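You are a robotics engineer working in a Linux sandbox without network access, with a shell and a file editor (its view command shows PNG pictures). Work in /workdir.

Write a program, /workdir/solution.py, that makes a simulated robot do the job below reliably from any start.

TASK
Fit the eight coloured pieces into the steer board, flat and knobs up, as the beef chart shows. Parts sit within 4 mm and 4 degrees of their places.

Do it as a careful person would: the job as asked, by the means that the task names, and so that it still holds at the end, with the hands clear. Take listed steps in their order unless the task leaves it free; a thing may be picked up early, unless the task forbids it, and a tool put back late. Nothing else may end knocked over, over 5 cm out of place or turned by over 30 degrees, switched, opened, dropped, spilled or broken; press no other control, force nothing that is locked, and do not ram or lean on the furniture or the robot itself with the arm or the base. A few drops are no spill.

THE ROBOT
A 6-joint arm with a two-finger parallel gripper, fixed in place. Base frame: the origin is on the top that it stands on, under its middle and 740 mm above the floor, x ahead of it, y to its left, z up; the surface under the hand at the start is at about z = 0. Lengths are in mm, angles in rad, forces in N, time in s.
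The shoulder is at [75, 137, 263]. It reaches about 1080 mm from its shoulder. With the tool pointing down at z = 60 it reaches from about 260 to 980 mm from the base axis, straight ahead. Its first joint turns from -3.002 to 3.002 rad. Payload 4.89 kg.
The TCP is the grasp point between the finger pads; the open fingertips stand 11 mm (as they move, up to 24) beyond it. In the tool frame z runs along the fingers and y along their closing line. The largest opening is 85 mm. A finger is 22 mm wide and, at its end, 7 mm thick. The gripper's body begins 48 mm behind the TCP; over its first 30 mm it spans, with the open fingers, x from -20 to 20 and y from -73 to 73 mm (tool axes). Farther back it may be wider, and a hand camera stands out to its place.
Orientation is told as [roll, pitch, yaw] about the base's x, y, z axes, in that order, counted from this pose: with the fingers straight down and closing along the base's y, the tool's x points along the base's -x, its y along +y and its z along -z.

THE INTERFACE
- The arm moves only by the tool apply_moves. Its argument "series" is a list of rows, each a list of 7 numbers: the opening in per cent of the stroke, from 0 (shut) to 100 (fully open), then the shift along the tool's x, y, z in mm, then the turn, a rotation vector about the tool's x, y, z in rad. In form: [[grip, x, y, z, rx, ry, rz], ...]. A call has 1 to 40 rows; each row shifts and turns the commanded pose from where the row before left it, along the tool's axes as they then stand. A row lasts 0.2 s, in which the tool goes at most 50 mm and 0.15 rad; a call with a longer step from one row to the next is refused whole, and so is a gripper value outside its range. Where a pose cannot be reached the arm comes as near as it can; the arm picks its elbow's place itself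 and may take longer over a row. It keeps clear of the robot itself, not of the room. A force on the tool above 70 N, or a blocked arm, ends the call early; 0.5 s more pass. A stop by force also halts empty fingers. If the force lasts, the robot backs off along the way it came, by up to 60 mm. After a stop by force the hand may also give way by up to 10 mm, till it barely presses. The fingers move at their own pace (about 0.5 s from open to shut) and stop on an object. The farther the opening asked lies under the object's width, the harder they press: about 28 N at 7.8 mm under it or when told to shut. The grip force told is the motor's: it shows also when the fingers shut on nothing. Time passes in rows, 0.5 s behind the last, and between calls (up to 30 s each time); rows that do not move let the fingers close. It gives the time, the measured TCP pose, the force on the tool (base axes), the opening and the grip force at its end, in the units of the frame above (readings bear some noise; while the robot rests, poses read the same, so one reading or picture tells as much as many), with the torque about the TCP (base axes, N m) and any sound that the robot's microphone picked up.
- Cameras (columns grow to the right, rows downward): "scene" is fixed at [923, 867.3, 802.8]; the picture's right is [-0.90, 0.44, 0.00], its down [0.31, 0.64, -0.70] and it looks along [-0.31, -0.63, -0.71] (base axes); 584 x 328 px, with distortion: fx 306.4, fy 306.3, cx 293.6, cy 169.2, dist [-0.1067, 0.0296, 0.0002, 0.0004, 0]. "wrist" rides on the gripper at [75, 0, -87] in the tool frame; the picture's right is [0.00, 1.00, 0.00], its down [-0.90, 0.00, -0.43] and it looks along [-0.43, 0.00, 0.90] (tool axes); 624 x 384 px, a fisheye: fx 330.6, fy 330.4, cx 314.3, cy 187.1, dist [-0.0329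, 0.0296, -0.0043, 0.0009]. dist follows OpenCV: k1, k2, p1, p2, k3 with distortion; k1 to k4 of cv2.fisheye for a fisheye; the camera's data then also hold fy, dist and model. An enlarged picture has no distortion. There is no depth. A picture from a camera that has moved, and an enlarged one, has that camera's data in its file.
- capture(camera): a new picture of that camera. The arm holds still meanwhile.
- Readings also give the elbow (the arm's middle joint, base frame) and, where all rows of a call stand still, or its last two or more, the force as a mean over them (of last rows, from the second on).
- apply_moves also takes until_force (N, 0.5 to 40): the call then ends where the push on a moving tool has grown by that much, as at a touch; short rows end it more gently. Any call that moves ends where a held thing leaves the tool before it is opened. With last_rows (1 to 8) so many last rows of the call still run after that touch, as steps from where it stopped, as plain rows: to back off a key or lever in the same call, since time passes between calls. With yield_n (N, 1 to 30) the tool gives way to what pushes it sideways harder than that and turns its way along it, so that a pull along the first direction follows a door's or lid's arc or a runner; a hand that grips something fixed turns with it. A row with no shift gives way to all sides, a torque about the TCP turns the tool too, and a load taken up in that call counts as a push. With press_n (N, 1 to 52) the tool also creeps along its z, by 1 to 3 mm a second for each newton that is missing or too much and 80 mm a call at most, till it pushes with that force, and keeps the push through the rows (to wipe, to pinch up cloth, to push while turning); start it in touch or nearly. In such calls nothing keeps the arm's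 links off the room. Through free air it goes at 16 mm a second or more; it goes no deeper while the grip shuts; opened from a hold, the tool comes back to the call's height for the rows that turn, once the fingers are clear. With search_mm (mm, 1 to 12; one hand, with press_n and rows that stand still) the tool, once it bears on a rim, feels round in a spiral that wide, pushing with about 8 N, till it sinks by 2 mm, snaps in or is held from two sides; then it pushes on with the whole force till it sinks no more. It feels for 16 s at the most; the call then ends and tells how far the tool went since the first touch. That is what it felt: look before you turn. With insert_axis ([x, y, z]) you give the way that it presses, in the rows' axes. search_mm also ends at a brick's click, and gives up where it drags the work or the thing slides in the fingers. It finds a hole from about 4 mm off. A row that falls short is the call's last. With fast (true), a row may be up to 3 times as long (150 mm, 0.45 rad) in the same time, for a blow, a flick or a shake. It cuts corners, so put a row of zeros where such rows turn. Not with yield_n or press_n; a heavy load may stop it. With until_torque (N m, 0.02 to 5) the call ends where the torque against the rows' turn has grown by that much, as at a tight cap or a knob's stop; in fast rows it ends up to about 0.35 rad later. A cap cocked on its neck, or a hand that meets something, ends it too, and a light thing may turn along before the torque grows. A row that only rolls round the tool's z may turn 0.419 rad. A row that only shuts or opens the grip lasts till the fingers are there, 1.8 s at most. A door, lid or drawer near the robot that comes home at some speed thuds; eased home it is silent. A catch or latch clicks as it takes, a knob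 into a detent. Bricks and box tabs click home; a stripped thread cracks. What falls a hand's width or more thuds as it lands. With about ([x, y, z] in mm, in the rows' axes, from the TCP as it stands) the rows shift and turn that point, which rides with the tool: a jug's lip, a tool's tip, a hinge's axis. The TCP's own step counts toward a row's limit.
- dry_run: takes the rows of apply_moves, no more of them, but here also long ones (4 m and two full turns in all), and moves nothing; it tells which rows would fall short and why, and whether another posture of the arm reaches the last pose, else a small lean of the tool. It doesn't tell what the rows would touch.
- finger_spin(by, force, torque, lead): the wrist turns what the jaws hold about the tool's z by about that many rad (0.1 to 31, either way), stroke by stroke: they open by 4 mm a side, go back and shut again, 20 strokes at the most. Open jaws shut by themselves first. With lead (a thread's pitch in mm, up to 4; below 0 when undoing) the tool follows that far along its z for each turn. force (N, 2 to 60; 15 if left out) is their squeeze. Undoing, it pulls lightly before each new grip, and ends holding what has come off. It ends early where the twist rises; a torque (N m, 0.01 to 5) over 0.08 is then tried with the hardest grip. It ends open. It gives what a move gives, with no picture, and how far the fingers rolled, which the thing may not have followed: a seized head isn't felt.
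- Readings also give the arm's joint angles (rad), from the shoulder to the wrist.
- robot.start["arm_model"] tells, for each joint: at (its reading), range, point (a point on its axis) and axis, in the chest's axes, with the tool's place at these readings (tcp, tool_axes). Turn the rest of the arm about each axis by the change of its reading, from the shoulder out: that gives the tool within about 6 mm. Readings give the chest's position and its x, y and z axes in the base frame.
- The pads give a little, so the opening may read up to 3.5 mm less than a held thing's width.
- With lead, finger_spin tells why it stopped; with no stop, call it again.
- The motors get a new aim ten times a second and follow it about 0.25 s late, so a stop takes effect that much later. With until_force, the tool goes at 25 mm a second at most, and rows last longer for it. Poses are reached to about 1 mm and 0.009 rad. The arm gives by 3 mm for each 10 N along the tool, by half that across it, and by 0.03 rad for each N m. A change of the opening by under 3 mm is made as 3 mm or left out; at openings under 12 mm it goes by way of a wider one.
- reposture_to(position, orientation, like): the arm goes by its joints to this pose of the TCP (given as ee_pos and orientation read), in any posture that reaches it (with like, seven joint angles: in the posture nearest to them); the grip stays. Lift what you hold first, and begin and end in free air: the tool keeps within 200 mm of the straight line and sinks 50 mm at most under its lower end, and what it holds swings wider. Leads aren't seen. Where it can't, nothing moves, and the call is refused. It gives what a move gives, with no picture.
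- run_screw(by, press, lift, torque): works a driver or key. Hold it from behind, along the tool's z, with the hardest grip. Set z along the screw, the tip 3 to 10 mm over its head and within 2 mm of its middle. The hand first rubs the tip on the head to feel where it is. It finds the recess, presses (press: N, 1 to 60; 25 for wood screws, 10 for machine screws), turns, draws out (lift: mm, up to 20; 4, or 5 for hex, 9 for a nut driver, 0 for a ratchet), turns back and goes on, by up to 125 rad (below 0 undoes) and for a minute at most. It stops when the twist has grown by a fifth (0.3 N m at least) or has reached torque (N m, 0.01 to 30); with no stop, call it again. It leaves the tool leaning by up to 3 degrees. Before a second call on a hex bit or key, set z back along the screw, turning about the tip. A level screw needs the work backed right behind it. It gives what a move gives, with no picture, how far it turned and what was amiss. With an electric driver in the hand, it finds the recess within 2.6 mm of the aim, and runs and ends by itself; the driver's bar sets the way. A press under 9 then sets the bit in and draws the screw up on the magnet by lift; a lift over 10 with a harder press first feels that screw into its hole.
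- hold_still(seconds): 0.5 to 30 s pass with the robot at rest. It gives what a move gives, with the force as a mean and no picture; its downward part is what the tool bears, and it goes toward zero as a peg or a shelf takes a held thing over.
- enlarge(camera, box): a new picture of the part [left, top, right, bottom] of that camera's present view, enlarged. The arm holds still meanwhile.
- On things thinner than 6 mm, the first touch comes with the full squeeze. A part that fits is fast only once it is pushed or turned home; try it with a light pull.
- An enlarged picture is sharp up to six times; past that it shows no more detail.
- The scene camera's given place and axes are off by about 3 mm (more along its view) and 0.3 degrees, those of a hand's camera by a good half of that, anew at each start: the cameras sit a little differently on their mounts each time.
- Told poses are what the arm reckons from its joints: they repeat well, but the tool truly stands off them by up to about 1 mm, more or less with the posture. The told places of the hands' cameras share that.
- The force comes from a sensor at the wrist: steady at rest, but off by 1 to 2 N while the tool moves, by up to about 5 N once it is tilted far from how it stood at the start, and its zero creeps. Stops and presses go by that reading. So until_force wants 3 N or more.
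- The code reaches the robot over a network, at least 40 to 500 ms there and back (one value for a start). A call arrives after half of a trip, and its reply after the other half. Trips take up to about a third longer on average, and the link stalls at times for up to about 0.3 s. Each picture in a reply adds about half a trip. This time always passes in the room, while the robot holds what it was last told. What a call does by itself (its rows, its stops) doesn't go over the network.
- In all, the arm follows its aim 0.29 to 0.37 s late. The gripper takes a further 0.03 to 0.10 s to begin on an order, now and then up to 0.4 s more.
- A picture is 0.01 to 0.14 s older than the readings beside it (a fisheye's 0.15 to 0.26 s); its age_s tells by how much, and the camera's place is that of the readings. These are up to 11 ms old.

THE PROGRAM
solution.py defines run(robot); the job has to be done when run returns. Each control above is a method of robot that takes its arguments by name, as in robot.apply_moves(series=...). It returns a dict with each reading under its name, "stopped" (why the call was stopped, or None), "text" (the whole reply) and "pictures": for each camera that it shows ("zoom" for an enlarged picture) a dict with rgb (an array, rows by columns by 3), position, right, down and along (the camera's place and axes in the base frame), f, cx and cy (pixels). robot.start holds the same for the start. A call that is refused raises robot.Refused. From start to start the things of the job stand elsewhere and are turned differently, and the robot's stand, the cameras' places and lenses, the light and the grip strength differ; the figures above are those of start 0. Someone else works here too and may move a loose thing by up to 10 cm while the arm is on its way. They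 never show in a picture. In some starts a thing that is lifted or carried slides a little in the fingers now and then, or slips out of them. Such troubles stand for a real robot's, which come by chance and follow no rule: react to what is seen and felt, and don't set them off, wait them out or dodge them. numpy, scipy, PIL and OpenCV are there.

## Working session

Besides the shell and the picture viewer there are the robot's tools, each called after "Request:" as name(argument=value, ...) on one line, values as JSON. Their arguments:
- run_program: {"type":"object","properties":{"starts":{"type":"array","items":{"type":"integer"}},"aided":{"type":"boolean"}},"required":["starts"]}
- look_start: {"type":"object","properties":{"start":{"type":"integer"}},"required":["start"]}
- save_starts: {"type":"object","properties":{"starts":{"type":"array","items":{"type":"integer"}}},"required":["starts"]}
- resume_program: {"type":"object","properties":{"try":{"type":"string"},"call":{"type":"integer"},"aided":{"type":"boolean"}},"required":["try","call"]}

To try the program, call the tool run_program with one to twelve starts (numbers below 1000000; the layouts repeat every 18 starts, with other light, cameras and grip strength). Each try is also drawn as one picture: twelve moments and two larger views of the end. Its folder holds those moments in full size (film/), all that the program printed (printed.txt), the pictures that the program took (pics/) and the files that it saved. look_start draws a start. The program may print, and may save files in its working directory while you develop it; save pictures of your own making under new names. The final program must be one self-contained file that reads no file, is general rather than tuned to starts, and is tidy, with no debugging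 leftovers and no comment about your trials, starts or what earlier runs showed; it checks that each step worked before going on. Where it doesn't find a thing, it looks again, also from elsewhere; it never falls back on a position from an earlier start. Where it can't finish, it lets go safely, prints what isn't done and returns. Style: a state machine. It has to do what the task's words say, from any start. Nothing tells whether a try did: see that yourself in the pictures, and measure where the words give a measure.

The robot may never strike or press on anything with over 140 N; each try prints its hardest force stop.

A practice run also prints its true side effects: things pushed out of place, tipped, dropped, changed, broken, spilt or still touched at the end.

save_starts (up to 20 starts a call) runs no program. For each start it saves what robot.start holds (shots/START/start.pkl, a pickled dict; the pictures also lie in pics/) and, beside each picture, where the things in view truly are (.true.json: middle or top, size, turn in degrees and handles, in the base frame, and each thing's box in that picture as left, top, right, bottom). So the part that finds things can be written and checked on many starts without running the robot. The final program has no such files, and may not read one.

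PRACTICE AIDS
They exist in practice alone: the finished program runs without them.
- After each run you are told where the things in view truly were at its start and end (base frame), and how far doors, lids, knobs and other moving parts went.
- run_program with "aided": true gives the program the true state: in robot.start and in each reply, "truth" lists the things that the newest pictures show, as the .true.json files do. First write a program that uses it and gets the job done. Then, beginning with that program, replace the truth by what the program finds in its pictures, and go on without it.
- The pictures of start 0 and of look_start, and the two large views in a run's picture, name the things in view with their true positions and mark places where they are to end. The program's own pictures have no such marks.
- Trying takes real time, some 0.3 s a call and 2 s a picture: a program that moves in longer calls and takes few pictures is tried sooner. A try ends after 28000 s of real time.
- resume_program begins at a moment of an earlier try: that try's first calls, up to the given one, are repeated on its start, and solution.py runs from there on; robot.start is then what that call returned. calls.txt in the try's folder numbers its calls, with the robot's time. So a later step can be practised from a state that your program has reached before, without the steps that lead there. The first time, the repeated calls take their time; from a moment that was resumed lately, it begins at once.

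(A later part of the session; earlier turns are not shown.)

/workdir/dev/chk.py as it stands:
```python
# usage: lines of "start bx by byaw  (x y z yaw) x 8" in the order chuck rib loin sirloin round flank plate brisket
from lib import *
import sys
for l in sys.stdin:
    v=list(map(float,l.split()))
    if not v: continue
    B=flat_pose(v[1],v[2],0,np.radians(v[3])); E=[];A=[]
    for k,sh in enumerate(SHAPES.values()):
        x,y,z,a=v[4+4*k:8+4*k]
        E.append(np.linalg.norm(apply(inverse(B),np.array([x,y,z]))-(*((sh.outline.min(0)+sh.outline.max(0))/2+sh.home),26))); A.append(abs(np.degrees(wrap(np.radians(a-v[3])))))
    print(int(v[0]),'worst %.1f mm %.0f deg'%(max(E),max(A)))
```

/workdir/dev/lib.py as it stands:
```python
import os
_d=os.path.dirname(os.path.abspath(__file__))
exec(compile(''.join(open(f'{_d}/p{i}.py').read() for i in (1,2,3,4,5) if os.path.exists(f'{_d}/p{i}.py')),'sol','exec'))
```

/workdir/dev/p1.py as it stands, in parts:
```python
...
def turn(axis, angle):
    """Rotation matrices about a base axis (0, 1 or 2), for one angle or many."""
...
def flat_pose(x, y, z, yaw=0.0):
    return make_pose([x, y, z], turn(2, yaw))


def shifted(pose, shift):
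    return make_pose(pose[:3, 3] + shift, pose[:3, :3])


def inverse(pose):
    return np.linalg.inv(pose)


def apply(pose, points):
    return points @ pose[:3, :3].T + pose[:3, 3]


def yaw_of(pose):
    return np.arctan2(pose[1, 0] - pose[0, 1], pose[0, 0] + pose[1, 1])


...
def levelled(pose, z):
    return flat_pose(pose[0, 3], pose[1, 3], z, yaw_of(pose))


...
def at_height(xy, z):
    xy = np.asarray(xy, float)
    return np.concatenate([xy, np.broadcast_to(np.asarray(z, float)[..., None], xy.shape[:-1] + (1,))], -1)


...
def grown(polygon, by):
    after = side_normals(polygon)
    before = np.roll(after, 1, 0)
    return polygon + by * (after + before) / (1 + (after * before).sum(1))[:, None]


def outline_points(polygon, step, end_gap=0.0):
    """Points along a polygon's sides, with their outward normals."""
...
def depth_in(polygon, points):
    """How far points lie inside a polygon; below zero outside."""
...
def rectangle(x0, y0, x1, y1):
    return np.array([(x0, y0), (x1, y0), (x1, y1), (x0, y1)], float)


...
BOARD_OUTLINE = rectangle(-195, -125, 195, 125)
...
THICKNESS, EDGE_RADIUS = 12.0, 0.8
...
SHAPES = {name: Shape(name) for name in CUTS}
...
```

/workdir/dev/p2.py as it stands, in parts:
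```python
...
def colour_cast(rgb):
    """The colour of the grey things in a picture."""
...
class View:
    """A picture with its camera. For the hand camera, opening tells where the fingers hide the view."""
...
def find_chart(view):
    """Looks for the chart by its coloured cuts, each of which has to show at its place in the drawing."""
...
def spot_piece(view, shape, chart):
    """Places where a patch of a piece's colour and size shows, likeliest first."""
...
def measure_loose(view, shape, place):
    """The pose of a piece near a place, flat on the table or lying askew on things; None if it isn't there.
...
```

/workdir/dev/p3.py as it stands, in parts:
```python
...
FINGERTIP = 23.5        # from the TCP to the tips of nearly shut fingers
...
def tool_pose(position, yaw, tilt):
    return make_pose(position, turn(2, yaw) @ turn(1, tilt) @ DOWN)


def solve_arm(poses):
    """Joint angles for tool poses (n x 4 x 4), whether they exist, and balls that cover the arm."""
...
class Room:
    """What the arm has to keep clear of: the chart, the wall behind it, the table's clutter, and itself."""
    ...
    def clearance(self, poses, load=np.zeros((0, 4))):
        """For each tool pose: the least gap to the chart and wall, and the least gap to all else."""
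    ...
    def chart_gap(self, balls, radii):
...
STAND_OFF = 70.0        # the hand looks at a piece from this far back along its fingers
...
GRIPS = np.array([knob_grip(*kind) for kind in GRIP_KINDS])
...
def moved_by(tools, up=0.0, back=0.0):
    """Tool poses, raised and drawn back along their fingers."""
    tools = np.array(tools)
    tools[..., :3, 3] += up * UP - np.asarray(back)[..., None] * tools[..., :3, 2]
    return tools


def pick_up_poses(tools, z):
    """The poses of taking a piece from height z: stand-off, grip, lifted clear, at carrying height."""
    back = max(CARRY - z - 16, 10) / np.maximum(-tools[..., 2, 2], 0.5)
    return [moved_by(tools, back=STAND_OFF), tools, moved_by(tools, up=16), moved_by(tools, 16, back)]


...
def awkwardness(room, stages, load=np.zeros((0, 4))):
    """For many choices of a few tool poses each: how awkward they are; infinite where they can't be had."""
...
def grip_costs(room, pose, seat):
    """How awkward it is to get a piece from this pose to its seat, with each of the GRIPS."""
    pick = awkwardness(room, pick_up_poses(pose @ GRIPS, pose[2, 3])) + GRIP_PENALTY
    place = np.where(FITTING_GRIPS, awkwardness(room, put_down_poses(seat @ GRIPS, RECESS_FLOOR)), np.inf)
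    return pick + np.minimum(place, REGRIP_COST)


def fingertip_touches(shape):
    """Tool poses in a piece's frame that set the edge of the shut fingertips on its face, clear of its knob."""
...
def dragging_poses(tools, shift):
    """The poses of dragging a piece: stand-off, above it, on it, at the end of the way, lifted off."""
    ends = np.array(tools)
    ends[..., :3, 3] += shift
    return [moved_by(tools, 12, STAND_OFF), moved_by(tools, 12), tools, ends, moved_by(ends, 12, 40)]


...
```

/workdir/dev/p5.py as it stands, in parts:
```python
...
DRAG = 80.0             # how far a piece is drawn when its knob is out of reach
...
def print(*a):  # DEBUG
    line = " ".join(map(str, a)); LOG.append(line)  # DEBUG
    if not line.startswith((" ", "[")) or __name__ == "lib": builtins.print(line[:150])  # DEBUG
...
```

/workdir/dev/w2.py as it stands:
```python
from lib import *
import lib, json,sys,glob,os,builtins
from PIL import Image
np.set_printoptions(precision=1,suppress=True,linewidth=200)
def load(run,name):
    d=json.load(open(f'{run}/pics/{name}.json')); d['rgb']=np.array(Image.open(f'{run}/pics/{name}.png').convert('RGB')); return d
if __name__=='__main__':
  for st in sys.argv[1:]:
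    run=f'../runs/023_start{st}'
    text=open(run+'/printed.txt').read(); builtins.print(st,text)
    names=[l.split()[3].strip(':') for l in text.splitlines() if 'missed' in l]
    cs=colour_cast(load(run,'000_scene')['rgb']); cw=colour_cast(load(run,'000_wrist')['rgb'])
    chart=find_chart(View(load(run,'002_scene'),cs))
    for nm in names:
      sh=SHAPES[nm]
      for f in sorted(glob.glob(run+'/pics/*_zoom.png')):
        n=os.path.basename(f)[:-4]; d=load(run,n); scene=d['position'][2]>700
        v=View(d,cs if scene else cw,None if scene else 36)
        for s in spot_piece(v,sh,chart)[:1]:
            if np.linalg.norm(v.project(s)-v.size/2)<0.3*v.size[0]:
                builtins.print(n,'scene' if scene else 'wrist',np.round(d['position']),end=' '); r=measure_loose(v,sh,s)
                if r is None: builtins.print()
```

```bash
cd /workdir/dev && md5sum ../solution.py && python chk.py <<'EOF'
135 570 184 -134 647 204 26 -134 609 161 26 -134 576 129 26 -134 544 96 26 -134 498 78 26 -133 506 146 26 -134 553 194 26 -134 595 240 26 -133
136 489 59 127 497 -20 26 127 461 26 26 128 433 65 26 127 406 100 26 128 397 149 26 127 463 128 26 127 503 76 26 127 541 27 26 127
137 512 -304 -64 520 -226 26 -64 547 -277 26 -64 566 -321 26 -64 585 -361 26 -64 585 -411 26 -64 525 -378 26 -65 496 -317 26 -64 468 -262 26 -65
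138 495 92 86 449 28 26 86 451 86 26 86 456 132 26 86 459 178 26 86 485 221 26 86 520 162 26 86 515 96 26 86 513 34 26 86
139 514 84 -35 482 157 26 -35 530 125 26 -35 569 97 26 -35 605 70 26 -35 630 28 26 -35 561 26 26 -35 507 64 26 -35 454 100 26 -34
140 370 120 41 292 107 26 40 335 146 26 41 372 176 26 41 407 205 26 41 455 218 26 41 438 151 26 40 388 107 26 40 341 66 26 41
141 401 17 -42 378 93 26 -42 422 56 26 -42 457 22 26 -42 491 -9 26 -42 508 -55 26 -42 440 -47 26 -42 392 -1 26 -43 344 39 26 -42
142 507 151 -138 585 165 26 -139 544 125 26 -138 507 95 26 -138 474 64 26 -138 426 51 26 -138 441 118 26 -138 490 162 26 -138 535 205 26 -137
143 456 34 -46 439 111 26 -46 481 71 26 -46 512 36 26 -46 545 3 26 -46 559 -45 26 -47 492 -31 26 -47 446 16 26 -46 401 60 26 -46
EOF
```

```text
07022529e0337f957d291dca7727563e  ../solution.py
135 worst 2.5 mm 1 deg
136 worst 1.4 mm 1 deg
137 worst 1.5 mm 1 deg
138 worst 1.1 mm 0 deg
139 worst 1.4 mm 1 deg
140 worst 2.0 mm 1 deg
141 worst 1.9 mm 1 deg
142 worst 1.3 mm 1 deg
143 worst 1.9 mm 1 deg
```

View /workdir/runs/024_start140/film.png

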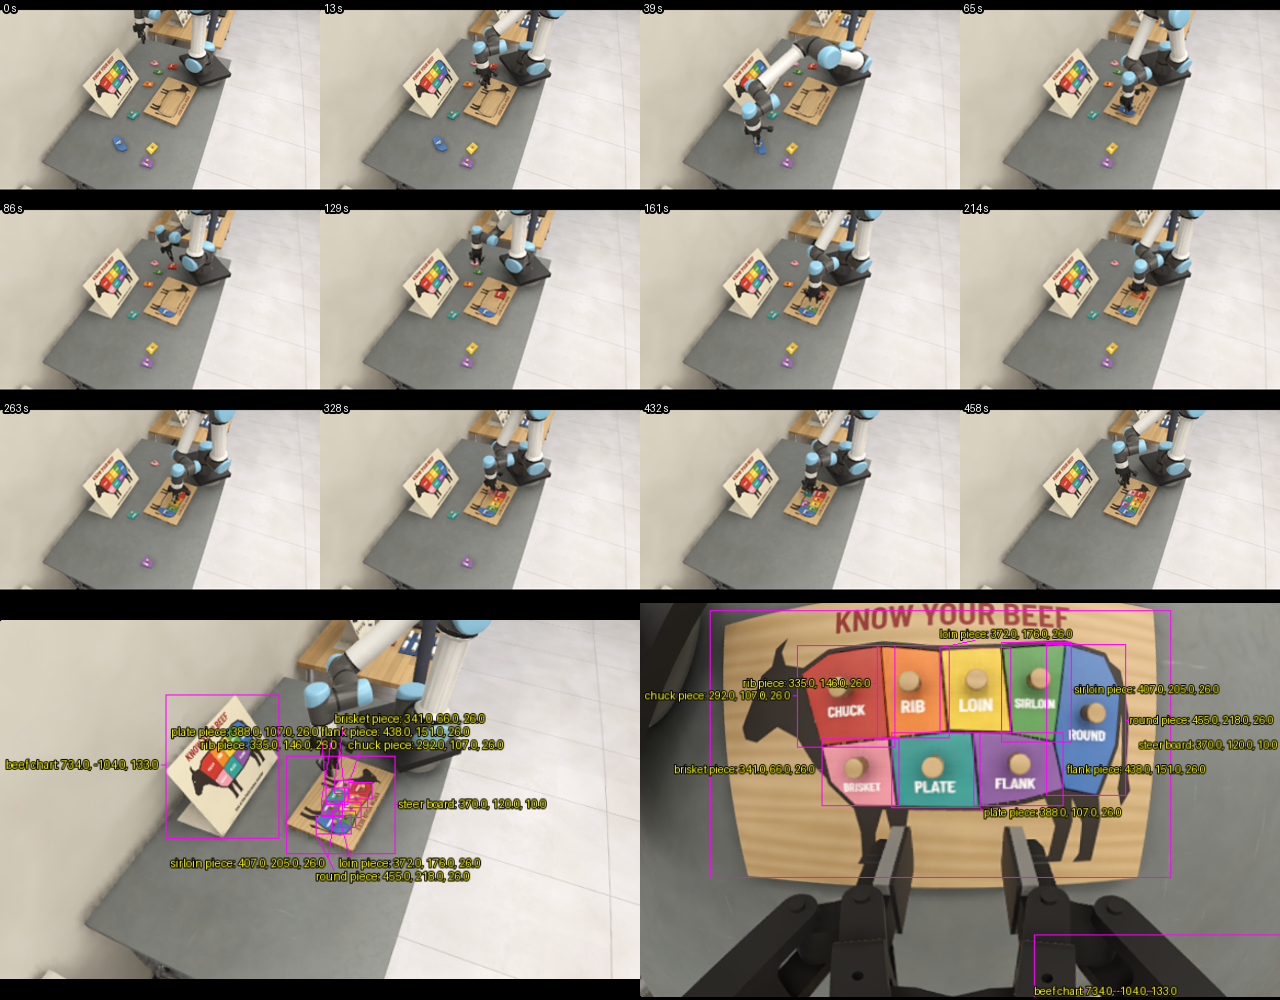

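Request:
run_program(starts=[126,127,128,129,130,131,132,133,134])

```text
start 126: the program ran to its end; ended at 509 s after 316 calls; force stops 0; side effects: none; picture: runs/025_start126/film.png
truly, at the start (base frame, mm): steer board middle [587.0, 188.0, 10.0], turned 140.0 degrees; chuck piece middle [220.0, -129.0, 16.0], turned 91.0 degrees; rib piece middle [404.0, -107.0, 16.0], turned 159.0 degrees; loin piece middle [804.0, 262.0, 16.0], turned -102.0 degrees; sirloin piece middle [340.0, 66.0, 16.0], turned 58.0 degrees; round piece middle [890.0, 372.0, 16.0], turned -135.0 degrees; flank piece middle [801.0, 509.0, 16.0], turned -114.0 degrees; plate piece middle [1029.0, 282.0, 16.0], turned 38.0 degrees; brisket piece middle [333.0, -326.0, 16.0], turned -148.0 degrees
truly, at the end (base frame, mm): steer board middle [587.0, 188.0, 10.0], turned 140.0 degrees; chuck piece middle [612.0, 113.0, 26.0], turned 139.0 degrees; rib piece middle [566.0, 149.0, 26.0], turned 140.0 degrees; loin piece middle [531.0, 180.0, 26.0], turned 140.0 degrees; sirloin piece middle [497.0, 211.0, 26.0], turned 139.0 degrees; round piece middle [478.0, 256.0, 26.0], turned 139.0 degrees; flank piece middle [546.0, 250.0, 26.0], turned 140.0 degrees; plate piece middle [596.0, 206.0, 26.0], turned 139.0 degrees; brisket piece middle [644.0, 167.0, 26.0], turned 140.0 degrees; beef chart middle [866.0, -23.0, 133.0], turned -132.0 degrees
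Setback with the round: the fingers missed the knob
All eight pieces are in the board.

start 127: the program ran to its end; ended at 472 s after 256 calls; force stops 0; side effects: none; picture: runs/025_start127/film.png
truly, at the start (base frame, mm): steer board middle [584.0, 126.0, 10.0], turned -142.0 degrees; chuck piece middle [277.0, -73.0, 16.0], turned 173.0 degrees; rib piece middle [390.0, -36.0, 16.0], turned -131.0 degrees; loin piece middle [693.0, 398.0, 16.0], turned 36.0 degrees; sirloin piece middle [443.0, -184.0, 16.0], turned 37.0 degrees; round piece middle [894.0, 387.0, 16.0], turned 80.0 degrees; flank piece middle [751.0, 531.0, 16.0], turned 149.0 degrees; plate piece middle [849.0, 262.0, 16.0], turned 176.0 degrees; brisket piece middle [364.0, -263.0, 16.0], turned -177.0 degrees
truly, at the end (base frame, mm): steer board middle [584.0, 126.0, 10.0], turned -142.0 degrees; chuck piece middle [663.0, 135.0, 26.0], turned -142.0 degrees; rib piece middle [619.0, 98.0, 26.0], turned -142.0 degrees; loin piece middle [580.0, 70.0, 26.0], turned -142.0 degrees; sirloin piece middle [544.0, 42.0, 26.0], turned -142.0 degrees; round piece middle [495.0, 33.0, 26.0], turned -142.0 degrees; flank piece middle [515.0, 99.0, 26.0], turned -142.0 degrees; plate piece middle [567.0, 139.0, 26.0], turned -143.0 degrees; brisket piece middle [617.0, 178.0, 26.0], turned -142.0 degrees; beef chart middle [776.0, -113.0, 133.0], turned -141.0 degrees
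Setback with the round: the fingers missed the knob
All eight pieces are in the board.

start 128: the program ran to its end; ended at 510 s after 311 calls; force stops 0; side effects: none; picture: runs/025_start128/film.png
truly, at the start (base frame, mm): steer board middle [624.0, -192.0, 10.0], turned 82.0 degrees; chuck piece middle [1085.0, -74.0, 16.0], turned 36.0 degrees; rib piece middle [941.0, -59.0, 16.0], turned 33.0 degrees; loin piece middle [371.0, -150.0, 16.0], turned 102.0 degrees; sirloin piece middle [853.0, -66.0, 16.0], turned -175.0 degrees; round piece middle [272.0, 100.0, 16.0], turned -124.0 degrees; flank piece middle [284.0, -344.0, 16.0], turned -157.0 degrees; plate piece middle [294.0, -72.0, 16.0], turned -1.0 degrees; brisket piece middle [852.0, -296.0, 16.0], turned -93.0 degrees
truly, at the end (base frame, mm): steer board middle [624.0, -192.0, 10.0], turned 82.0 degrees; chuck piece middle [573.0, -254.0, 26.0], turned 82.0 degrees; rib piece middle [580.0, -197.0, 26.0], turned 82.0 degrees; loin piece middle [588.0, -149.0, 26.0], turned 82.0 degrees; sirloin piece middle [595.0, -105.0, 26.0], turned 82.0 degrees; round piece middle [623.0, -63.0, 26.0], turned 82.0 degrees; flank piece middle [655.0, -125.0, 26.0], turned 82.0 degrees; plate piece middle [645.0, -190.0, 26.0], turned 82.0 degrees; brisket piece middle [637.0, -252.0, 26.0], turned 82.0 degrees; beef chart middle [611.0, 157.0, 133.0], turned 1.0 degrees
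Setback with the loin: the fingers missed the knob
Setback with the flank: a move ended early (stopped in row 7: the held thing left the tool; the commanded pose is now the measured one)
Setback with the flank: a move ended early (stopped in row 5: the held thing left the tool; the commanded pose is now the measured one)
All eight pieces are in the board.

start 129: the program ran to its end; ended at 393 s after 240 calls; force stops 0; side effects: none; picture: runs/025_start129/film.png
truly, at the start (base frame, mm): steer board middle [524.0, 126.0, 10.0], turned -144.0 degrees; chuck piece middle [185.0, -160.0, 16.0], turned 142.0 degrees; rib piece middle [509.0, -250.0, 16.0], turned -122.0 degrees; loin piece middle [758.0, 375.0, 16.0], turned -57.0 degrees; sirloin piece middle [370.0, -194.0, 16.0], turned 71.0 degrees; round piece middle [909.0, 406.0, 16.0], turned 10.0 degrees; flank piece middle [811.0, 533.0, 16.0], turned -57.0 degrees; plate piece middle [817.0, 251.0, 16.0], turned -154.0 degrees; brisket piece middle [259.0, -285.0, 16.0], turned -37.0 degrees
truly, at the end (base frame, mm): steer board middle [524.0, 126.0, 10.0], turned -144.0 degrees; chuck piece middle [604.0, 132.0, 26.0], turned -144.0 degrees; rib piece middle [558.0, 96.0, 26.0], turned -144.0 degrees; loin piece middle [519.0, 70.0, 26.0], turned -144.0 degrees; sirloin piece middle [481.0, 44.0, 26.0], turned -144.0 degrees; round piece middle [432.0, 36.0, 26.0], turned -144.0 degrees; flank piece middle [454.0, 100.0, 26.0], turned -144.0 degrees; plate piece middle [509.0, 139.0, 26.0], turned -144.0 degrees; brisket piece middle [558.0, 177.0, 26.0], turned -144.0 degrees; beef chart middle [785.0, -105.0, 133.0], turned -130.0 degrees
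All eight pieces are in the board.

start 130: the program ran to its end; ended at 485 s after 296 calls; force stops 0; side effects: none; picture: runs/025_start130/film.png
truly, at the start (base frame, mm): steer board middle [415.0, -589.0, 10.0], turned 5.0 degrees; chuck piece middle [114.0, -294.0, 16.0], turned -90.0 degrees; rib piece middle [443.0, -348.0, 16.0], turned 145.0 degrees; loin piece middle [284.0, -840.0, 16.0], turned 31.0 degrees; sirloin piece middle [133.0, -549.0, 16.0], turned -2.0 degrees; round piece middle [138.0, -994.0, 16.0], turned -127.0 degrees; flank piece middle [322.0, -976.0, 16.0], turned -56.0 degrees; plate piece middle [122.0, -826.0, 16.0], turned 60.0 degrees; brisket piece middle [400.0, -183.0, 16.0], turned -81.0 degrees; beef chart middle [-66.0, -584.0, 133.0], turned 90.0 degrees
truly, at the end (base frame, mm): steer board middle [415.0, -589.0, 10.0], turned 5.0 degrees; chuck piece middle [344.0, -554.0, 26.0], turned 5.0 degrees; rib piece middle [402.0, -547.0, 26.0], turned 5.0 degrees; loin piece middle [448.0, -544.0, 26.0], turned 6.0 degrees; sirloin piece middle [493.0, -540.0, 26.0], turned 5.0 degrees; round piece middle [540.0, -558.0, 26.0], turned 5.0 degrees; flank piece middle [488.0, -603.0, 26.0], turned 5.0 degrees; plate piece middle [422.0, -609.0, 26.0], turned 5.0 degrees; brisket piece middle [360.0, -615.0, 26.0], turned 5.0 degrees
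Setback with the chuck: a move ended early (stopped in row 19: the held thing left the tool; the commanded pose is now the measured one)
Setback with the chuck: the fingers met something on their way to the knob
All eight pieces are in the board.

start 131: the program ran to its end; ended at 455 s after 298 calls; force stops 0; side effects: none; picture: runs/025_start131/film.png
truly, at the start (base frame, mm): steer board middle [574.0, 339.0, 10.0], turned -38.0 degrees; chuck piece middle [357.0, 174.0, 16.0], turned 43.0 degrees; rib piece middle [353.0, -155.0, 16.0], turned -175.0 degrees; loin piece middle [813.0, 402.0, 16.0], turned -83.0 degrees; sirloin piece middle [442.0, -28.0, 16.0], turned -106.0 degrees; round piece middle [949.0, 526.0, 16.0], turned -176.0 degrees; flank piece middle [752.0, 644.0, 16.0], turned 60.0 degrees; plate piece middle [909.0, 337.0, 16.0], turned -172.0 degrees; brisket piece middle [383.0, 58.0, 16.0], turned 61.0 degrees
truly, at the end (base frame, mm): steer board middle [574.0, 339.0, 10.0], turned -38.0 degrees; chuck piece middle [545.0, 413.0, 26.0], turned -38.0 degrees; rib piece middle [593.0, 379.0, 26.0], turned -38.0 degrees; loin piece middle [629.0, 349.0, 26.0], turned -38.0 degrees; sirloin piece middle [666.0, 321.0, 26.0], turned -37.0 degrees; round piece middle [687.0, 277.0, 26.0], turned -37.0 degrees; flank piece middle [618.0, 280.0, 26.0], turned -38.0 degrees; plate piece middle [567.0, 320.0, 26.0], turned -38.0 degrees; brisket piece middle [516.0, 357.0, 26.0], turned -38.0 degrees; beef chart middle [811.0, 44.0, 133.0], turned -131.0 degrees
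Setback with the chuck: the fingers missed the knob
All eight pieces are in the board.

start 132: the program ran to its end; ended at 425 s after 271 calls; force stops 0; side effects: none; picture: runs/025_start132/film.png
truly, at the start (base frame, mm): steer board middle [616.0, -261.0, 10.0], turned 176.0 degrees; chuck piece middle [132.0, -263.0, 16.0], turned 127.0 degrees; rib piece middle [287.0, -153.0, 16.0], turned 17.0 degrees; loin piece middle [915.0, -275.0, 16.0], turned 82.0 degrees; sirloin piece middle [270.0, -335.0, 16.0], turned 110.0 degrees; round piece middle [1033.0, -337.0, 16.0], turned 134.0 degrees; flank piece middle [924.0, -98.0, 16.0], turned -10.0 degrees; plate piece middle [884.0, -409.0, 16.0], turned -168.0 degrees; brisket piece middle [129.0, -385.0, 16.0], turned 31.0 degrees
truly, at the end (base frame, mm): steer board middle [616.0, -261.0, 10.0], turned 176.0 degrees; chuck piece middle [681.0, -307.0, 26.0], turned 176.0 degrees; rib piece middle [623.0, -305.0, 26.0], turned 176.0 degrees; loin piece middle [576.0, -300.0, 26.0], turned 176.0 degrees; sirloin piece middle [531.0, -297.0, 26.0], turned 176.0 degrees; round piece middle [488.0, -272.0, 26.0], turned 176.0 degrees; flank piece middle [546.0, -235.0, 26.0], turned 176.0 degrees; plate piece middle [613.0, -241.0, 26.0], turned 176.0 degrees; brisket piece middle [675.0, -244.0, 26.0], turned 176.0 degrees; beef chart middle [531.0, -558.0, 133.0], turned 175.0 degrees
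Setback with the plate: the fingers missed the knob
All eight pieces are in the board.

start 133: the program ran to its end; ended at 470 s after 289 calls; force stops 0; side effects: none; picture: runs/025_start133/film.png
truly, at the start (base frame, mm): steer board middle [636.0, -285.0, 10.0], turned -90.0 degrees; chuck piece middle [374.0, -110.0, 16.0], turned -88.0 degrees; rib piece middle [443.0, -309.0, 16.0], turned 147.0 degrees; loin piece middle [996.0, -275.0, 16.0], turned 87.0 degrees; sirloin piece middle [425.0, -421.0, 16.0], turned -26.0 degrees; round piece middle [986.0, -387.0, 16.0], turned 116.0 degrees; flank piece middle [833.0, -115.0, 16.0], turned -142.0 degrees; plate piece middle [921.0, -599.0, 16.0], turned -144.0 degrees; brisket piece middle [163.0, -453.0, 16.0], turned -48.0 degrees
truly, at the end (base frame, mm): steer board middle [636.0, -285.0, 10.0], turned -90.0 degrees; chuck piece middle [677.0, -217.0, 26.0], turned -90.0 degrees; rib piece middle [680.0, -274.0, 26.0], turned -90.0 degrees; loin piece middle [678.0, -323.0, 26.0], turned -90.0 degrees; sirloin piece middle [677.0, -368.0, 26.0], turned -91.0 degrees; round piece middle [655.0, -413.0, 26.0], turned -91.0 degrees; flank piece middle [616.0, -356.0, 26.0], turned -90.0 degrees; plate piece middle [617.0, -290.0, 26.0], turned -90.0 degrees; brisket piece middle [615.0, -228.0, 26.0], turned -90.0 degrees; beef chart middle [602.0, -600.0, 133.0], turned 180.0 degrees
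All eight pieces are in the board.

start 134: the program ran to its end; ended at 436 s after 310 calls; force stops 0; side effects: none; picture: runs/025_start134/film.png
truly, at the start (base frame, mm): steer board middle [608.0, 188.0, 10.0], turned 36.0 degrees; chuck piece middle [278.0, -25.0, 16.0], turned 54.0 degrees; rib piece middle [409.0, -74.0, 16.0], turned 144.0 degrees; loin piece middle [924.0, 412.0, 16.0], turned 9.0 degrees; sirloin piece middle [351.0, 52.0, 16.0], turned -93.0 degrees; round piece middle [1068.0, 275.0, 16.0], turned 47.0 degrees; flank piece middle [752.0, 429.0, 16.0], turned -69.0 degrees; plate piece middle [914.0, 266.0, 16.0], turned -54.0 degrees; brisket piece middle [539.0, -198.0, 16.0], turned -102.0 degrees; beef chart middle [796.0, -29.0, 133.0], turned -131.0 degrees
truly, at the end (base frame, mm): steer board middle [608.0, 188.0, 10.0], turned 36.0 degrees; chuck piece middle [529.0, 182.0, 26.0], turned 36.0 degrees; rib piece middle [574.0, 218.0, 26.0], turned 36.0 degrees; loin piece middle [614.0, 244.0, 26.0], turned 37.0 degrees; sirloin piece middle [650.0, 271.0, 26.0], turned 36.0 degrees; round piece middle [1131.0, 247.0, 16.0], turned 47.0 degrees; flank piece middle [678.0, 214.0, 26.0], turned 36.0 degrees; plate piece middle [624.0, 175.0, 26.0], turned 37.0 degrees; brisket piece middle [574.0, 138.0, 26.0], turned 36.0 degrees; beef chart middle [796.0, -29.0, 133.0], turned -131.0 degrees
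Setback with the round: the fingers missed the knob
Setback with the round: it is out of reach
Setback with the round: it is out of reach
Setback with the brisket: a move ended early (stopped in row 30: the held thing left the tool; the commanded pose is now the measured one)
Setback with the round: it is out of reach
Setback with the round: it is out of reach
Setback with the round: it is out of reach
Setback with the round: it is out of reach
Setback with the round: it is out of reach
Setback with the round: it is out of reach
Setback with the round: it is out of reach
Not fitted: round
```

View /workdir/runs/025_start134/film.png

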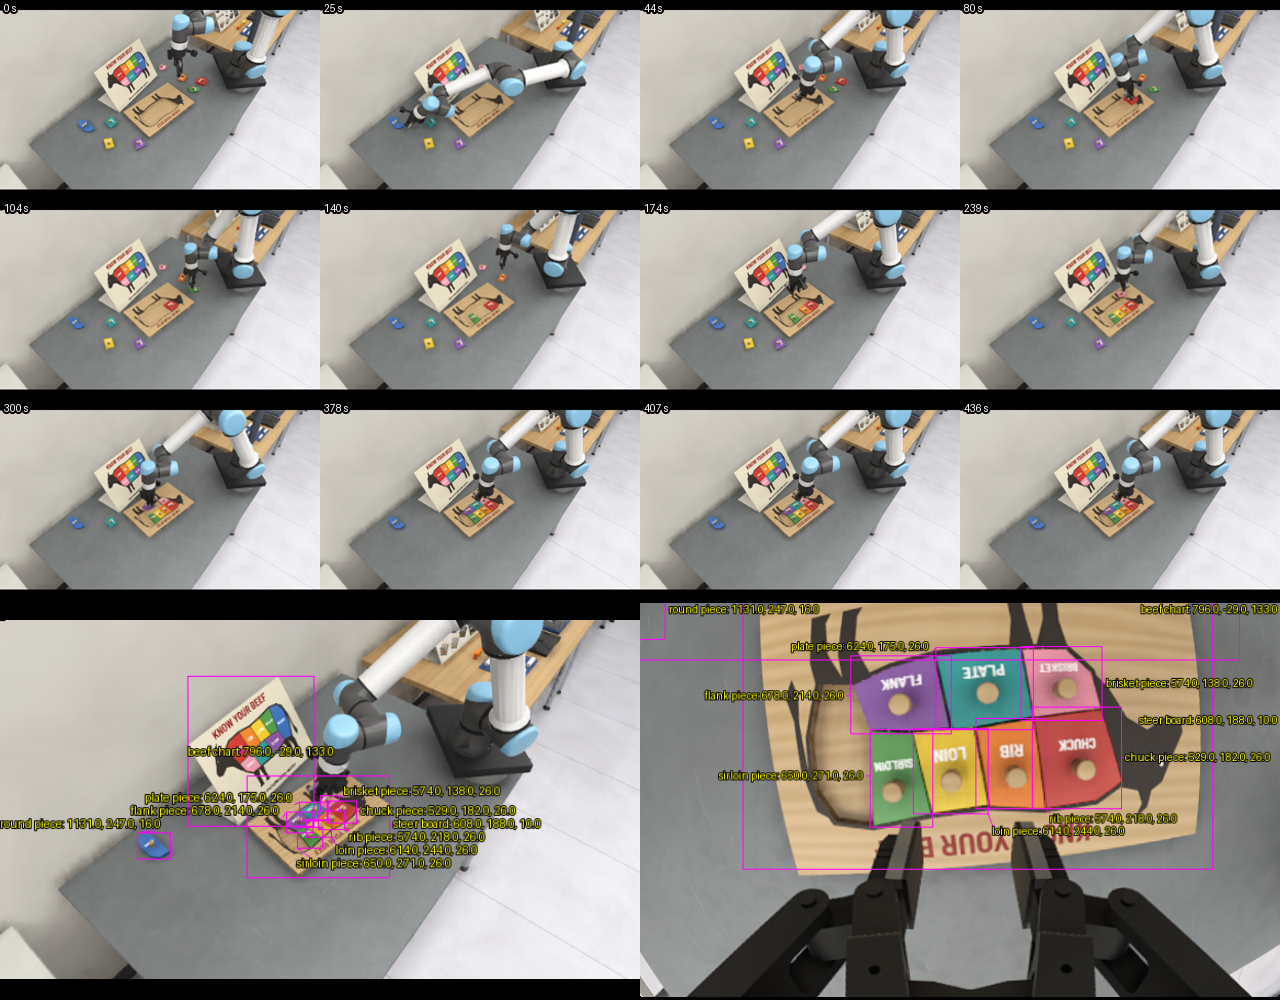

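```bash
cd /workdir/dev && python chk.py <<'EOF'
126 587 188 140 612 113 26 139 566 149 26 140 531 180 26 140 497 211 26 139 478 256 26 139 546 250 26 140 596 206 26 139 644 167 26 140
127 584 126 -142 663 135 26 -142 619 98 26 -142 580 70 26 -142 544 42 26 -142 495 33 26 -142 515 99 26 -142 567 139 26 -143 617 178 26 -142
128 624 -192 82 573 -254 26 82 580 -197 26 82 588 -149 26 82 595 -105 26 82 623 -63 26 82 655 -125 26 82 645 -190 26 82 637 -252 26 82
129 524 126 -144 604 132 26 -144 558 96 26 -144 519 70 26 -144 481 44 26 -144 432 36 26 -144 454 100 26 -144 509 139 26 -144 558 177 26 -144
130 415 -589 5 344 -554 26 5 402 -547 26 5 448 -544 26 6 493 -540 26 5 540 -558 26 5 488 -603 26 5 422 -609 26 5 360 -615 26 5
131 574 339 -38 545 413 26 -38 593 379 26 -38 629 349 26 -38 666 321 26 -37 687 277 26 -37 618 280 26 -38 567 320 26 -38 516 357 26 -38
132 616 -261 176 681 -307 26 176 623 -305 26 176 576 -300 26 176 531 -297 26 176 488 -272 26 176 546 -235 26 176 613 -241 26 176 675 -244 26 176
133 636 -285 -90 677 -217 26 -90 680 -274 26 -90 678 -323 26 -90 677 -368 26 -91 655 -413 26 -91 616 -356 26 -90 617 -290 26 -90 615 -228 26 -90
EOF
sed -n 1,45p ../runs/025_start134/calls.txt; ls ../runs/025_start134/pics | grep png | head -30 | tr '\n' ' '; python w2.py 2>/dev/null
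```

```text
126 worst 1.8 mm 1 deg
127 worst 1.3 mm 1 deg
128 worst 1.6 mm 0 deg
129 worst 1.4 mm 0 deg
130 worst 0.8 mm 1 deg
131 worst 1.4 mm 1 deg
132 worst 1.0 mm 0 deg
133 worst 1.8 mm 1 deg
1 1.3 s apply_moves
2 1.4 s capture
3 1.8 s capture
4 2.5 s dry_run
5 5.6 s apply_moves
6 5.7 s enlarge
7 5.9 s dry_run
8 8.8 s apply_moves
9 8.9 s enlarge
10 9.8 s capture
11 10.2 s enlarge
12 10.7 s dry_run
13 19.4 s apply_moves
14 19.5 s enlarge
15 20.0 s dry_run
16 21.7 s apply_moves
17 24.0 s apply_moves
18 25.1 s apply_moves
19 26.0 s apply_moves
20 27.1 s apply_moves
21 28.1 s apply_moves
22 29.6 s apply_moves
23 31.3 s apply_moves
24 32.2 s apply_moves
25 33.1 s apply_moves
26 33.2 s dry_run
27 37.2 s apply_moves
28 37.3 s enlarge
29 37.6 s capture
30 38.0 s enlarge
31 44.0 s apply_moves
32 44.9 s apply_moves
33 45.0 s dry_run
34 46.7 s apply_moves
35 47.0 s enlarge
36 47.3 s capture
37 47.7 s enlarge
38 53.4 s apply_moves
39 54.3 s apply_moves
40 54.4 s dry_run
41 56.1 s apply_moves
42 56.2 s enlarge
43 56.5 s capture
44 56.9 s enlarge
45 57.5 s dry_run
000_scene.png 000_wrist.png 002_scene.png 003_scene.png 006_zoom.png 010_zoom.png 011_scene.png 012_zoom.png 016_zoom.png 033_zoom.png 034_scene.png 035_zoom.png 041_zoom.png 042_scene.png 043_zoom.png 049_zoom.png 050_scene.png 051_zoom.png 055_zoom.png 058_zoom.png 069_wrist.png 072_wrist.png 084_zoom.png 085_scene.png 086_zoom.png 089_zoom.png 100_wrist.png 104_wrist.png 116_zoom.png 117_scene.png 
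```

```bash
cd /workdir/dev && cat > w3.py <<'EOF'
from w2 import *
run='../runs/025_start134'
cs=colour_cast(load(run,'000_scene')['rgb']); cw=colour_cast(load(run,'000_wrist')['rgb'])
room=Room(); room.chart=flat_pose(796,-29,0,np.radians(-131))
print(find_chart(View(load(run,'002_scene'),cs))[:3,3])
sh=SHAPES['round']
v=View(load(run,'035_zoom'),cs); piece=levelled(measure_loose(v,sh,spot_piece(v,sh,room.chart)[0]),0)
print(piece[:3,3],np.degrees(yaw_of(piece)),'in chart',apply(inverse(room.chart),piece[:3,3]))
print('outline range',np.sort(np.linalg.norm(apply(piece,sh.corners)[:,:2]-(60,0),axis=1))[::2])
seat=flat_pose(608,188,0,np.radians(36))@sh.seat
shifts = DRAG * turn(2, np.radians(np.arange(0, 360, 20)))[:, :, 0]
print('ends',np.array([grip_costs(room, shifted(piece,s), seat).min() for s in shifts]))
def report(T,label):
    chart,rest,j=room.clearance(T); _,valid,_,_=solve_arm(T)
    print(label,len(T),'valid',valid.sum(),'rest>3',(rest>3).sum(),'chart>8',((chart>8)&valid).sum(),'both',((chart>8)&(rest>3)).sum(), 'best rest',rest.max().round(1),'best chart',chart[valid].max().round(1) if valid.any() else None)
T=piece@fingertip_touches(sh)
for st,l in zip(dragging_poses(T,shifts[9]),['stand','above','touch','end','off']): report(st,l)
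for tilt in (45,52,58,64,70,76):
    turns=np.array([tool_pose([0,0,0],y,np.radians(tilt)) for y in np.radians(np.arange(0,360,3))])
    points = apply(piece,at_height(outline_points(grown(sh.outline, -6), 12)[0], THICKNESS))
    tools = np.tile(turns, (len(points), 1, 1))
    tools[:, :3, 3] = np.repeat(points, len(turns), 0) - tools[:, :3, :3] @ (-11, 0, FINGERTIP)
    report(tools,f'tilt {tilt}')
pickle_=(piece,room.chart,seat)
import pickle; pickle.dump(pickle_,open('far134.pkl','wb'))
EOF
python w3.py; cat t_far.py | head -40
```

```text
[803.5 -48.3   0. ]
   loose round 2.01 [1135.6  236.1    1.5] 0.4
[1135.6  236.1    0. ] 47.12244712142434 in chart [-422.8   82.4    0. ]
outline range [1055.8 1087.5 1092.3 1114.  1122.9 1136.6 1149.7]
ends [ inf  inf  inf  inf  inf  inf  inf 21.  15.6 15.6 19.6  inf  inf  inf  inf  inf  inf  inf]
stand 7828 valid 341 rest>3 341 chart>8 72 both 72 best rest 86.7 best chart 69.3
above 7828 valid 19 rest>3 19 chart>8 0 both 0 best rest 28.0 best chart -49.9
touch 7828 valid 17 rest>3 17 chart>8 0 both 0 best rest 16.0 best chart -55.9
end 7828 valid 818 rest>3 818 chart>8 196 both 196 best rest 23.9 best chart 64.4
off 7828 valid 1187 rest>3 1187 chart>8 482 both 482 best rest 72.2 best chart 107.7
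tilt 45 3840 valid 8 rest>3 8 chart>8 0 both 0 best rest 16.0 best chart -57.3
tilt 52 3840 valid 25 rest>3 25 chart>8 0 both 0 best rest 11.8 best chart -67.8
tilt 58 3840 valid 24 rest>3 24 chart>8 0 both 0 best rest 7.7 best chart -85.3
tilt 64 3840 valid 17 rest>3 0 chart>8 0 both 0 best rest -13.1 best chart -99.1
tilt 70 3840 valid 2 rest>3 0 chart>8 0 both 0 best rest -44.5 best chart -130.0
tilt 76 3840 valid 0 rest>3 0 chart>8 0 both 0 best rest -1000.0 best chart None
from lib import *
import pickle,json
np.set_printoptions(precision=1,suppress=True,linewidth=200)
for s in range(18):
    d=pickle.load(open(f'../shots/{s}/start.pkl','rb')); p=d['pictures']['scene']
    T={t['name'].split()[0]:t for t in json.load(open(f'../shots/{s}/pics/000_scene.true.json'))['things']}
    room=Room(); room.chart=find_chart(View(p,colour_cast(p['rgb'])))
    if 'beef' in T: room.chart=flat_pose(*T['beef']['centre'][:2],0,np.radians(T['beef']['yaw']))
    B=flat_pose(*T['steer']['centre'][:2],0,np.radians(T['steer']['yaw'])); o=[]
    for n,sh in SHAPES.items():
        if n not in T: o.append(f'{n}:?'); continue
        c=(sh.outline.min(0)+sh.outline.max(0))/2
        P=flat_pose(*T[n]['centre'][:2],0,np.radians(T[n]['yaw']))@flat_pose(*-c,0)
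        g=grip_costs(room,P,B@sh.seat); b=g.argmin()
        if g[b]>3: o.append(f'{n}:{g[b]:.1f} tilt{np.degrees(GRIP_KINDS[b,1]):.0f} sh{GRIP_KINDS[b,2]:.0f} r{np.linalg.norm(P[:2,3]):.0f}')
    print(s,o)
```

```bash
cd /workdir/dev && cat > w4.py <<'EOF'
from lib import *
import pickle,json,builtins
np.set_printoptions(precision=1,suppress=True,linewidth=200)
piece,chart,seat=pickle.load(open('far134.pkl','rb'))
room=Room(); room.chart=chart; sh=SHAPES['round']
T=piece@fingertip_touches(sh); c,r,j=room.clearance(T); i=np.argmax(np.where(r>3,c,-1e4))
J,valid,arm,rad=solve_arm(T[i][None]); print(np.degrees(J), c[i])
for k,(b,q) in enumerate(zip(arm[0],rad)):
    bb=np.tile(b,(1,12,1)); print(k,apply(inverse(chart),b),q,room.chart_gap(bb,np.full(12,q)))
d=pickle.load(open('../shots/8/start.pkl','rb')); print(d['arm_model'])
EOF
python w4.py
cat > w5.py <<'EOF'
from lib import *
import pickle,json,builtins,sys
np.set_printoptions(precision=1,suppress=True,linewidth=200)
rng=np.random.default_rng(int(sys.argv[1]))
tot=Counter(); bad=[]
for s in range(int(sys.argv[1]),18,2):
    d=pickle.load(open(f'../shots/{s}/start.pkl','rb')); p=d['pictures']['scene']
    T={t['name'].split()[0]:t for t in json.load(open(f'../shots/{s}/pics/000_scene.true.json'))['things']}
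    room=Room(); room.chart=find_chart(View(p,colour_cast(p['rgb'])))
    if 'beef' in T: room.chart=flat_pose(*T['beef']['centre'][:2],0,np.radians(T['beef']['yaw']))
    B=flat_pose(*T['steer']['centre'][:2],0,np.radians(T['steer']['yaw'])); o=Counter()
    for n,sh in SHAPES.items():
        if n not in T: continue
        c=(sh.outline.min(0)+sh.outline.max(0))/2
        P=flat_pose(*T[n]['centre'][:2],0,np.radians(T[n]['yaw']))@flat_pose(*-c,0)
        ft=fingertip_touches(sh)
        for a in np.radians(np.arange(0,360,45))+rng.uniform(0,0.8):
            Q=shifted(P,rng.uniform(50,100)*np.array([np.cos(a),np.sin(a),0]))
            pts=apply(Q,sh.corners)
            if (depth_in(BOARD_OUTLINE,apply(inverse(B),pts))>0).any() or (depth_in(rectangle(-210,-100,210,100),apply(inverse(room.chart),pts))>0).any(): continue
            if (depth_in(rectangle(-135,-222,150,127),pts)>0).any(): continue
            if np.isfinite(awkwardness(room,pick_up_poses(Q@GRIPS[::7],0))).any() or np.isfinite(awkwardness(room,pick_up_poses(Q@GRIPS,0))).any(): o['grasp']+=1; continue
            t=Q@ft; t=t[solve_arm(t)[1]]
            ok=len(t) and np.isfinite(awkwardness(room,[moved_by(t,12,STAND_OFF),moved_by(t,12),t])).any()
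            k='drag' if ok else 'blocked' if len(t) else 'far'
            o[k]+=1
            if not ok: bad.append((s,n,Q,room.chart,B)); builtins.print('  ',s,n,k,Q[:2,3],'r',np.hypot(Q[0,3]-60,Q[1,3]).round(),'chart frame',apply(inverse(room.chart),Q[:3,3])[:2])
    builtins.print(s,dict(o)); tot+=o
builtins.print(tot); pickle.dump(bad,open(f'bad{sys.argv[1]}.pkl','wb'))
EOF
python w5.py 0 > /tmp/a.txt & python w5.py 1 > /tmp/b.txt; wait; cat /tmp/a.txt /tmp/b.txt
```

```text
[[  4.7  93.   12.2 149.5  81.3 171.2]] -55.87146513735432
0 [ 364.7 -673.3  263. ] 57.0 [589.8]
1 [ 321.2 -631.   259.8] 57.0 [543.2]
2 [ 277.8 -588.7  256.6] 57.0 [498.7]
3 [ 234.4 -546.4  253.4] 57.0 [456.8]
4 [ 191.  -504.1  250.1] 57.0 [418.]
5 [ 147.6 -461.7  246.9] 57.0 [379.7]
6 [ 104.1 -419.4  243.7] 57.0 [341.5]
7 [  60.7 -377.1  240.5] 57.0 [303.2]
8 [ 150.1 -285.4  240.5] 58.0 [222.8]
9 [ 104.7 -332.   240.5] 58.0 [263.2]
10 [ 111.5 -243.7  225.1] 42.0 [195.]
11 [  82.5 -215.4  214.1] 42.0 [165.]
12 [  53.5 -187.1  203. ] 42.0 [135.]
13 [  24.5 -158.8  192. ] 42.0 [105.]
14 [  -4.6 -130.5  181. ] 42.0 [74.9]
15 [ -33.6 -102.3  170. ] 42.0 [44.9]
16 [-62.6 -74.  158.9] 42.0 [14.9]
17 [-91.6 -45.7 147.9] 42.0 [-15.1]
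18 [-105.5   -5.7  137.6] 43.0 [-55.9]
19 [-139.   -40.   137.6] 43.0 [-26.1]
20 [-173.2  -75.1  137.6] 43.0 [4.3]
21 [-207.4 -110.2  137.6] 43.0 [34.7]
22 [-233.   -85.3  172.6] 43.0 [34.]
{'at': [-0.49882, 0.22044, 0.0, 1.79071, 2.01097, 1.5708, -0.49916], 'range': [[-2.96706, 2.96706], [-1.65806, 1.95477], [0.0, 0.0], [0.03491, 2.86234
0 {'grasp': 59}
   2 chuck far [1175.4  -33.3] r 1116.0 chart frame [ 560.9 -200.1]
2 {'far': 1, 'grasp': 60, 'drag': 1}
4 {'grasp': 57, 'drag': 2}
   6 round far [1092.6 -404.4] r 1109.0 chart frame [-546. -202.]
   6 round far [1118.6 -340.9] r 1112.0 chart frame [-566.5 -267.5]
6 {'grasp': 55, 'far': 2}
   8 round blocked [1119.4  314.2] r 1105.0 chart frame [-471.1   18.9]
   8 round blocked [1136.7  261.9] r 1108.0 chart frame [-443.1   66.2]
8 {'grasp': 51, 'blocked': 2, 'drag': 2}
10 {'grasp': 60}
12 {'grasp': 59}
14 {'grasp': 57}
16 {'grasp': 50}
Counter({'grasp': 508, 'drag': 5, 'far': 3, 'blocked': 2})
1 {'grasp': 56}
3 {'grasp': 57}
   5 round blocked [1040.7  502.5] r 1102.0 chart frame [-496.7 -127.4]
5 {'grasp': 58, 'drag': 1, 'blocked': 1}
   7 plate blocked [ 993.2 -596.1] r 1107.0 chart frame [-384.5   -6.3]
   7 plate blocked [ 870.4 -609.1] r 1014.0 chart frame [-261.9    8.1]
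   7 plate blocked [ 932.8 -684.1] r 1109.0 chart frame [-325.1   82.4]
   7 plate blocked [ 967.6 -638.5] r 1110.0 chart frame [-359.5   36.4]
7 {'grasp': 50, 'blocked': 4, 'drag': 1}
9 {'grasp': 57}
11 {'grasp': 58, 'drag': 1}
13 {'grasp': 60, 'drag': 2}
15 {'grasp': 56}
17 {'grasp': 52, 'drag': 1}
Counter({'grasp': 504, 'drag': 6, 'blocked': 5})
```

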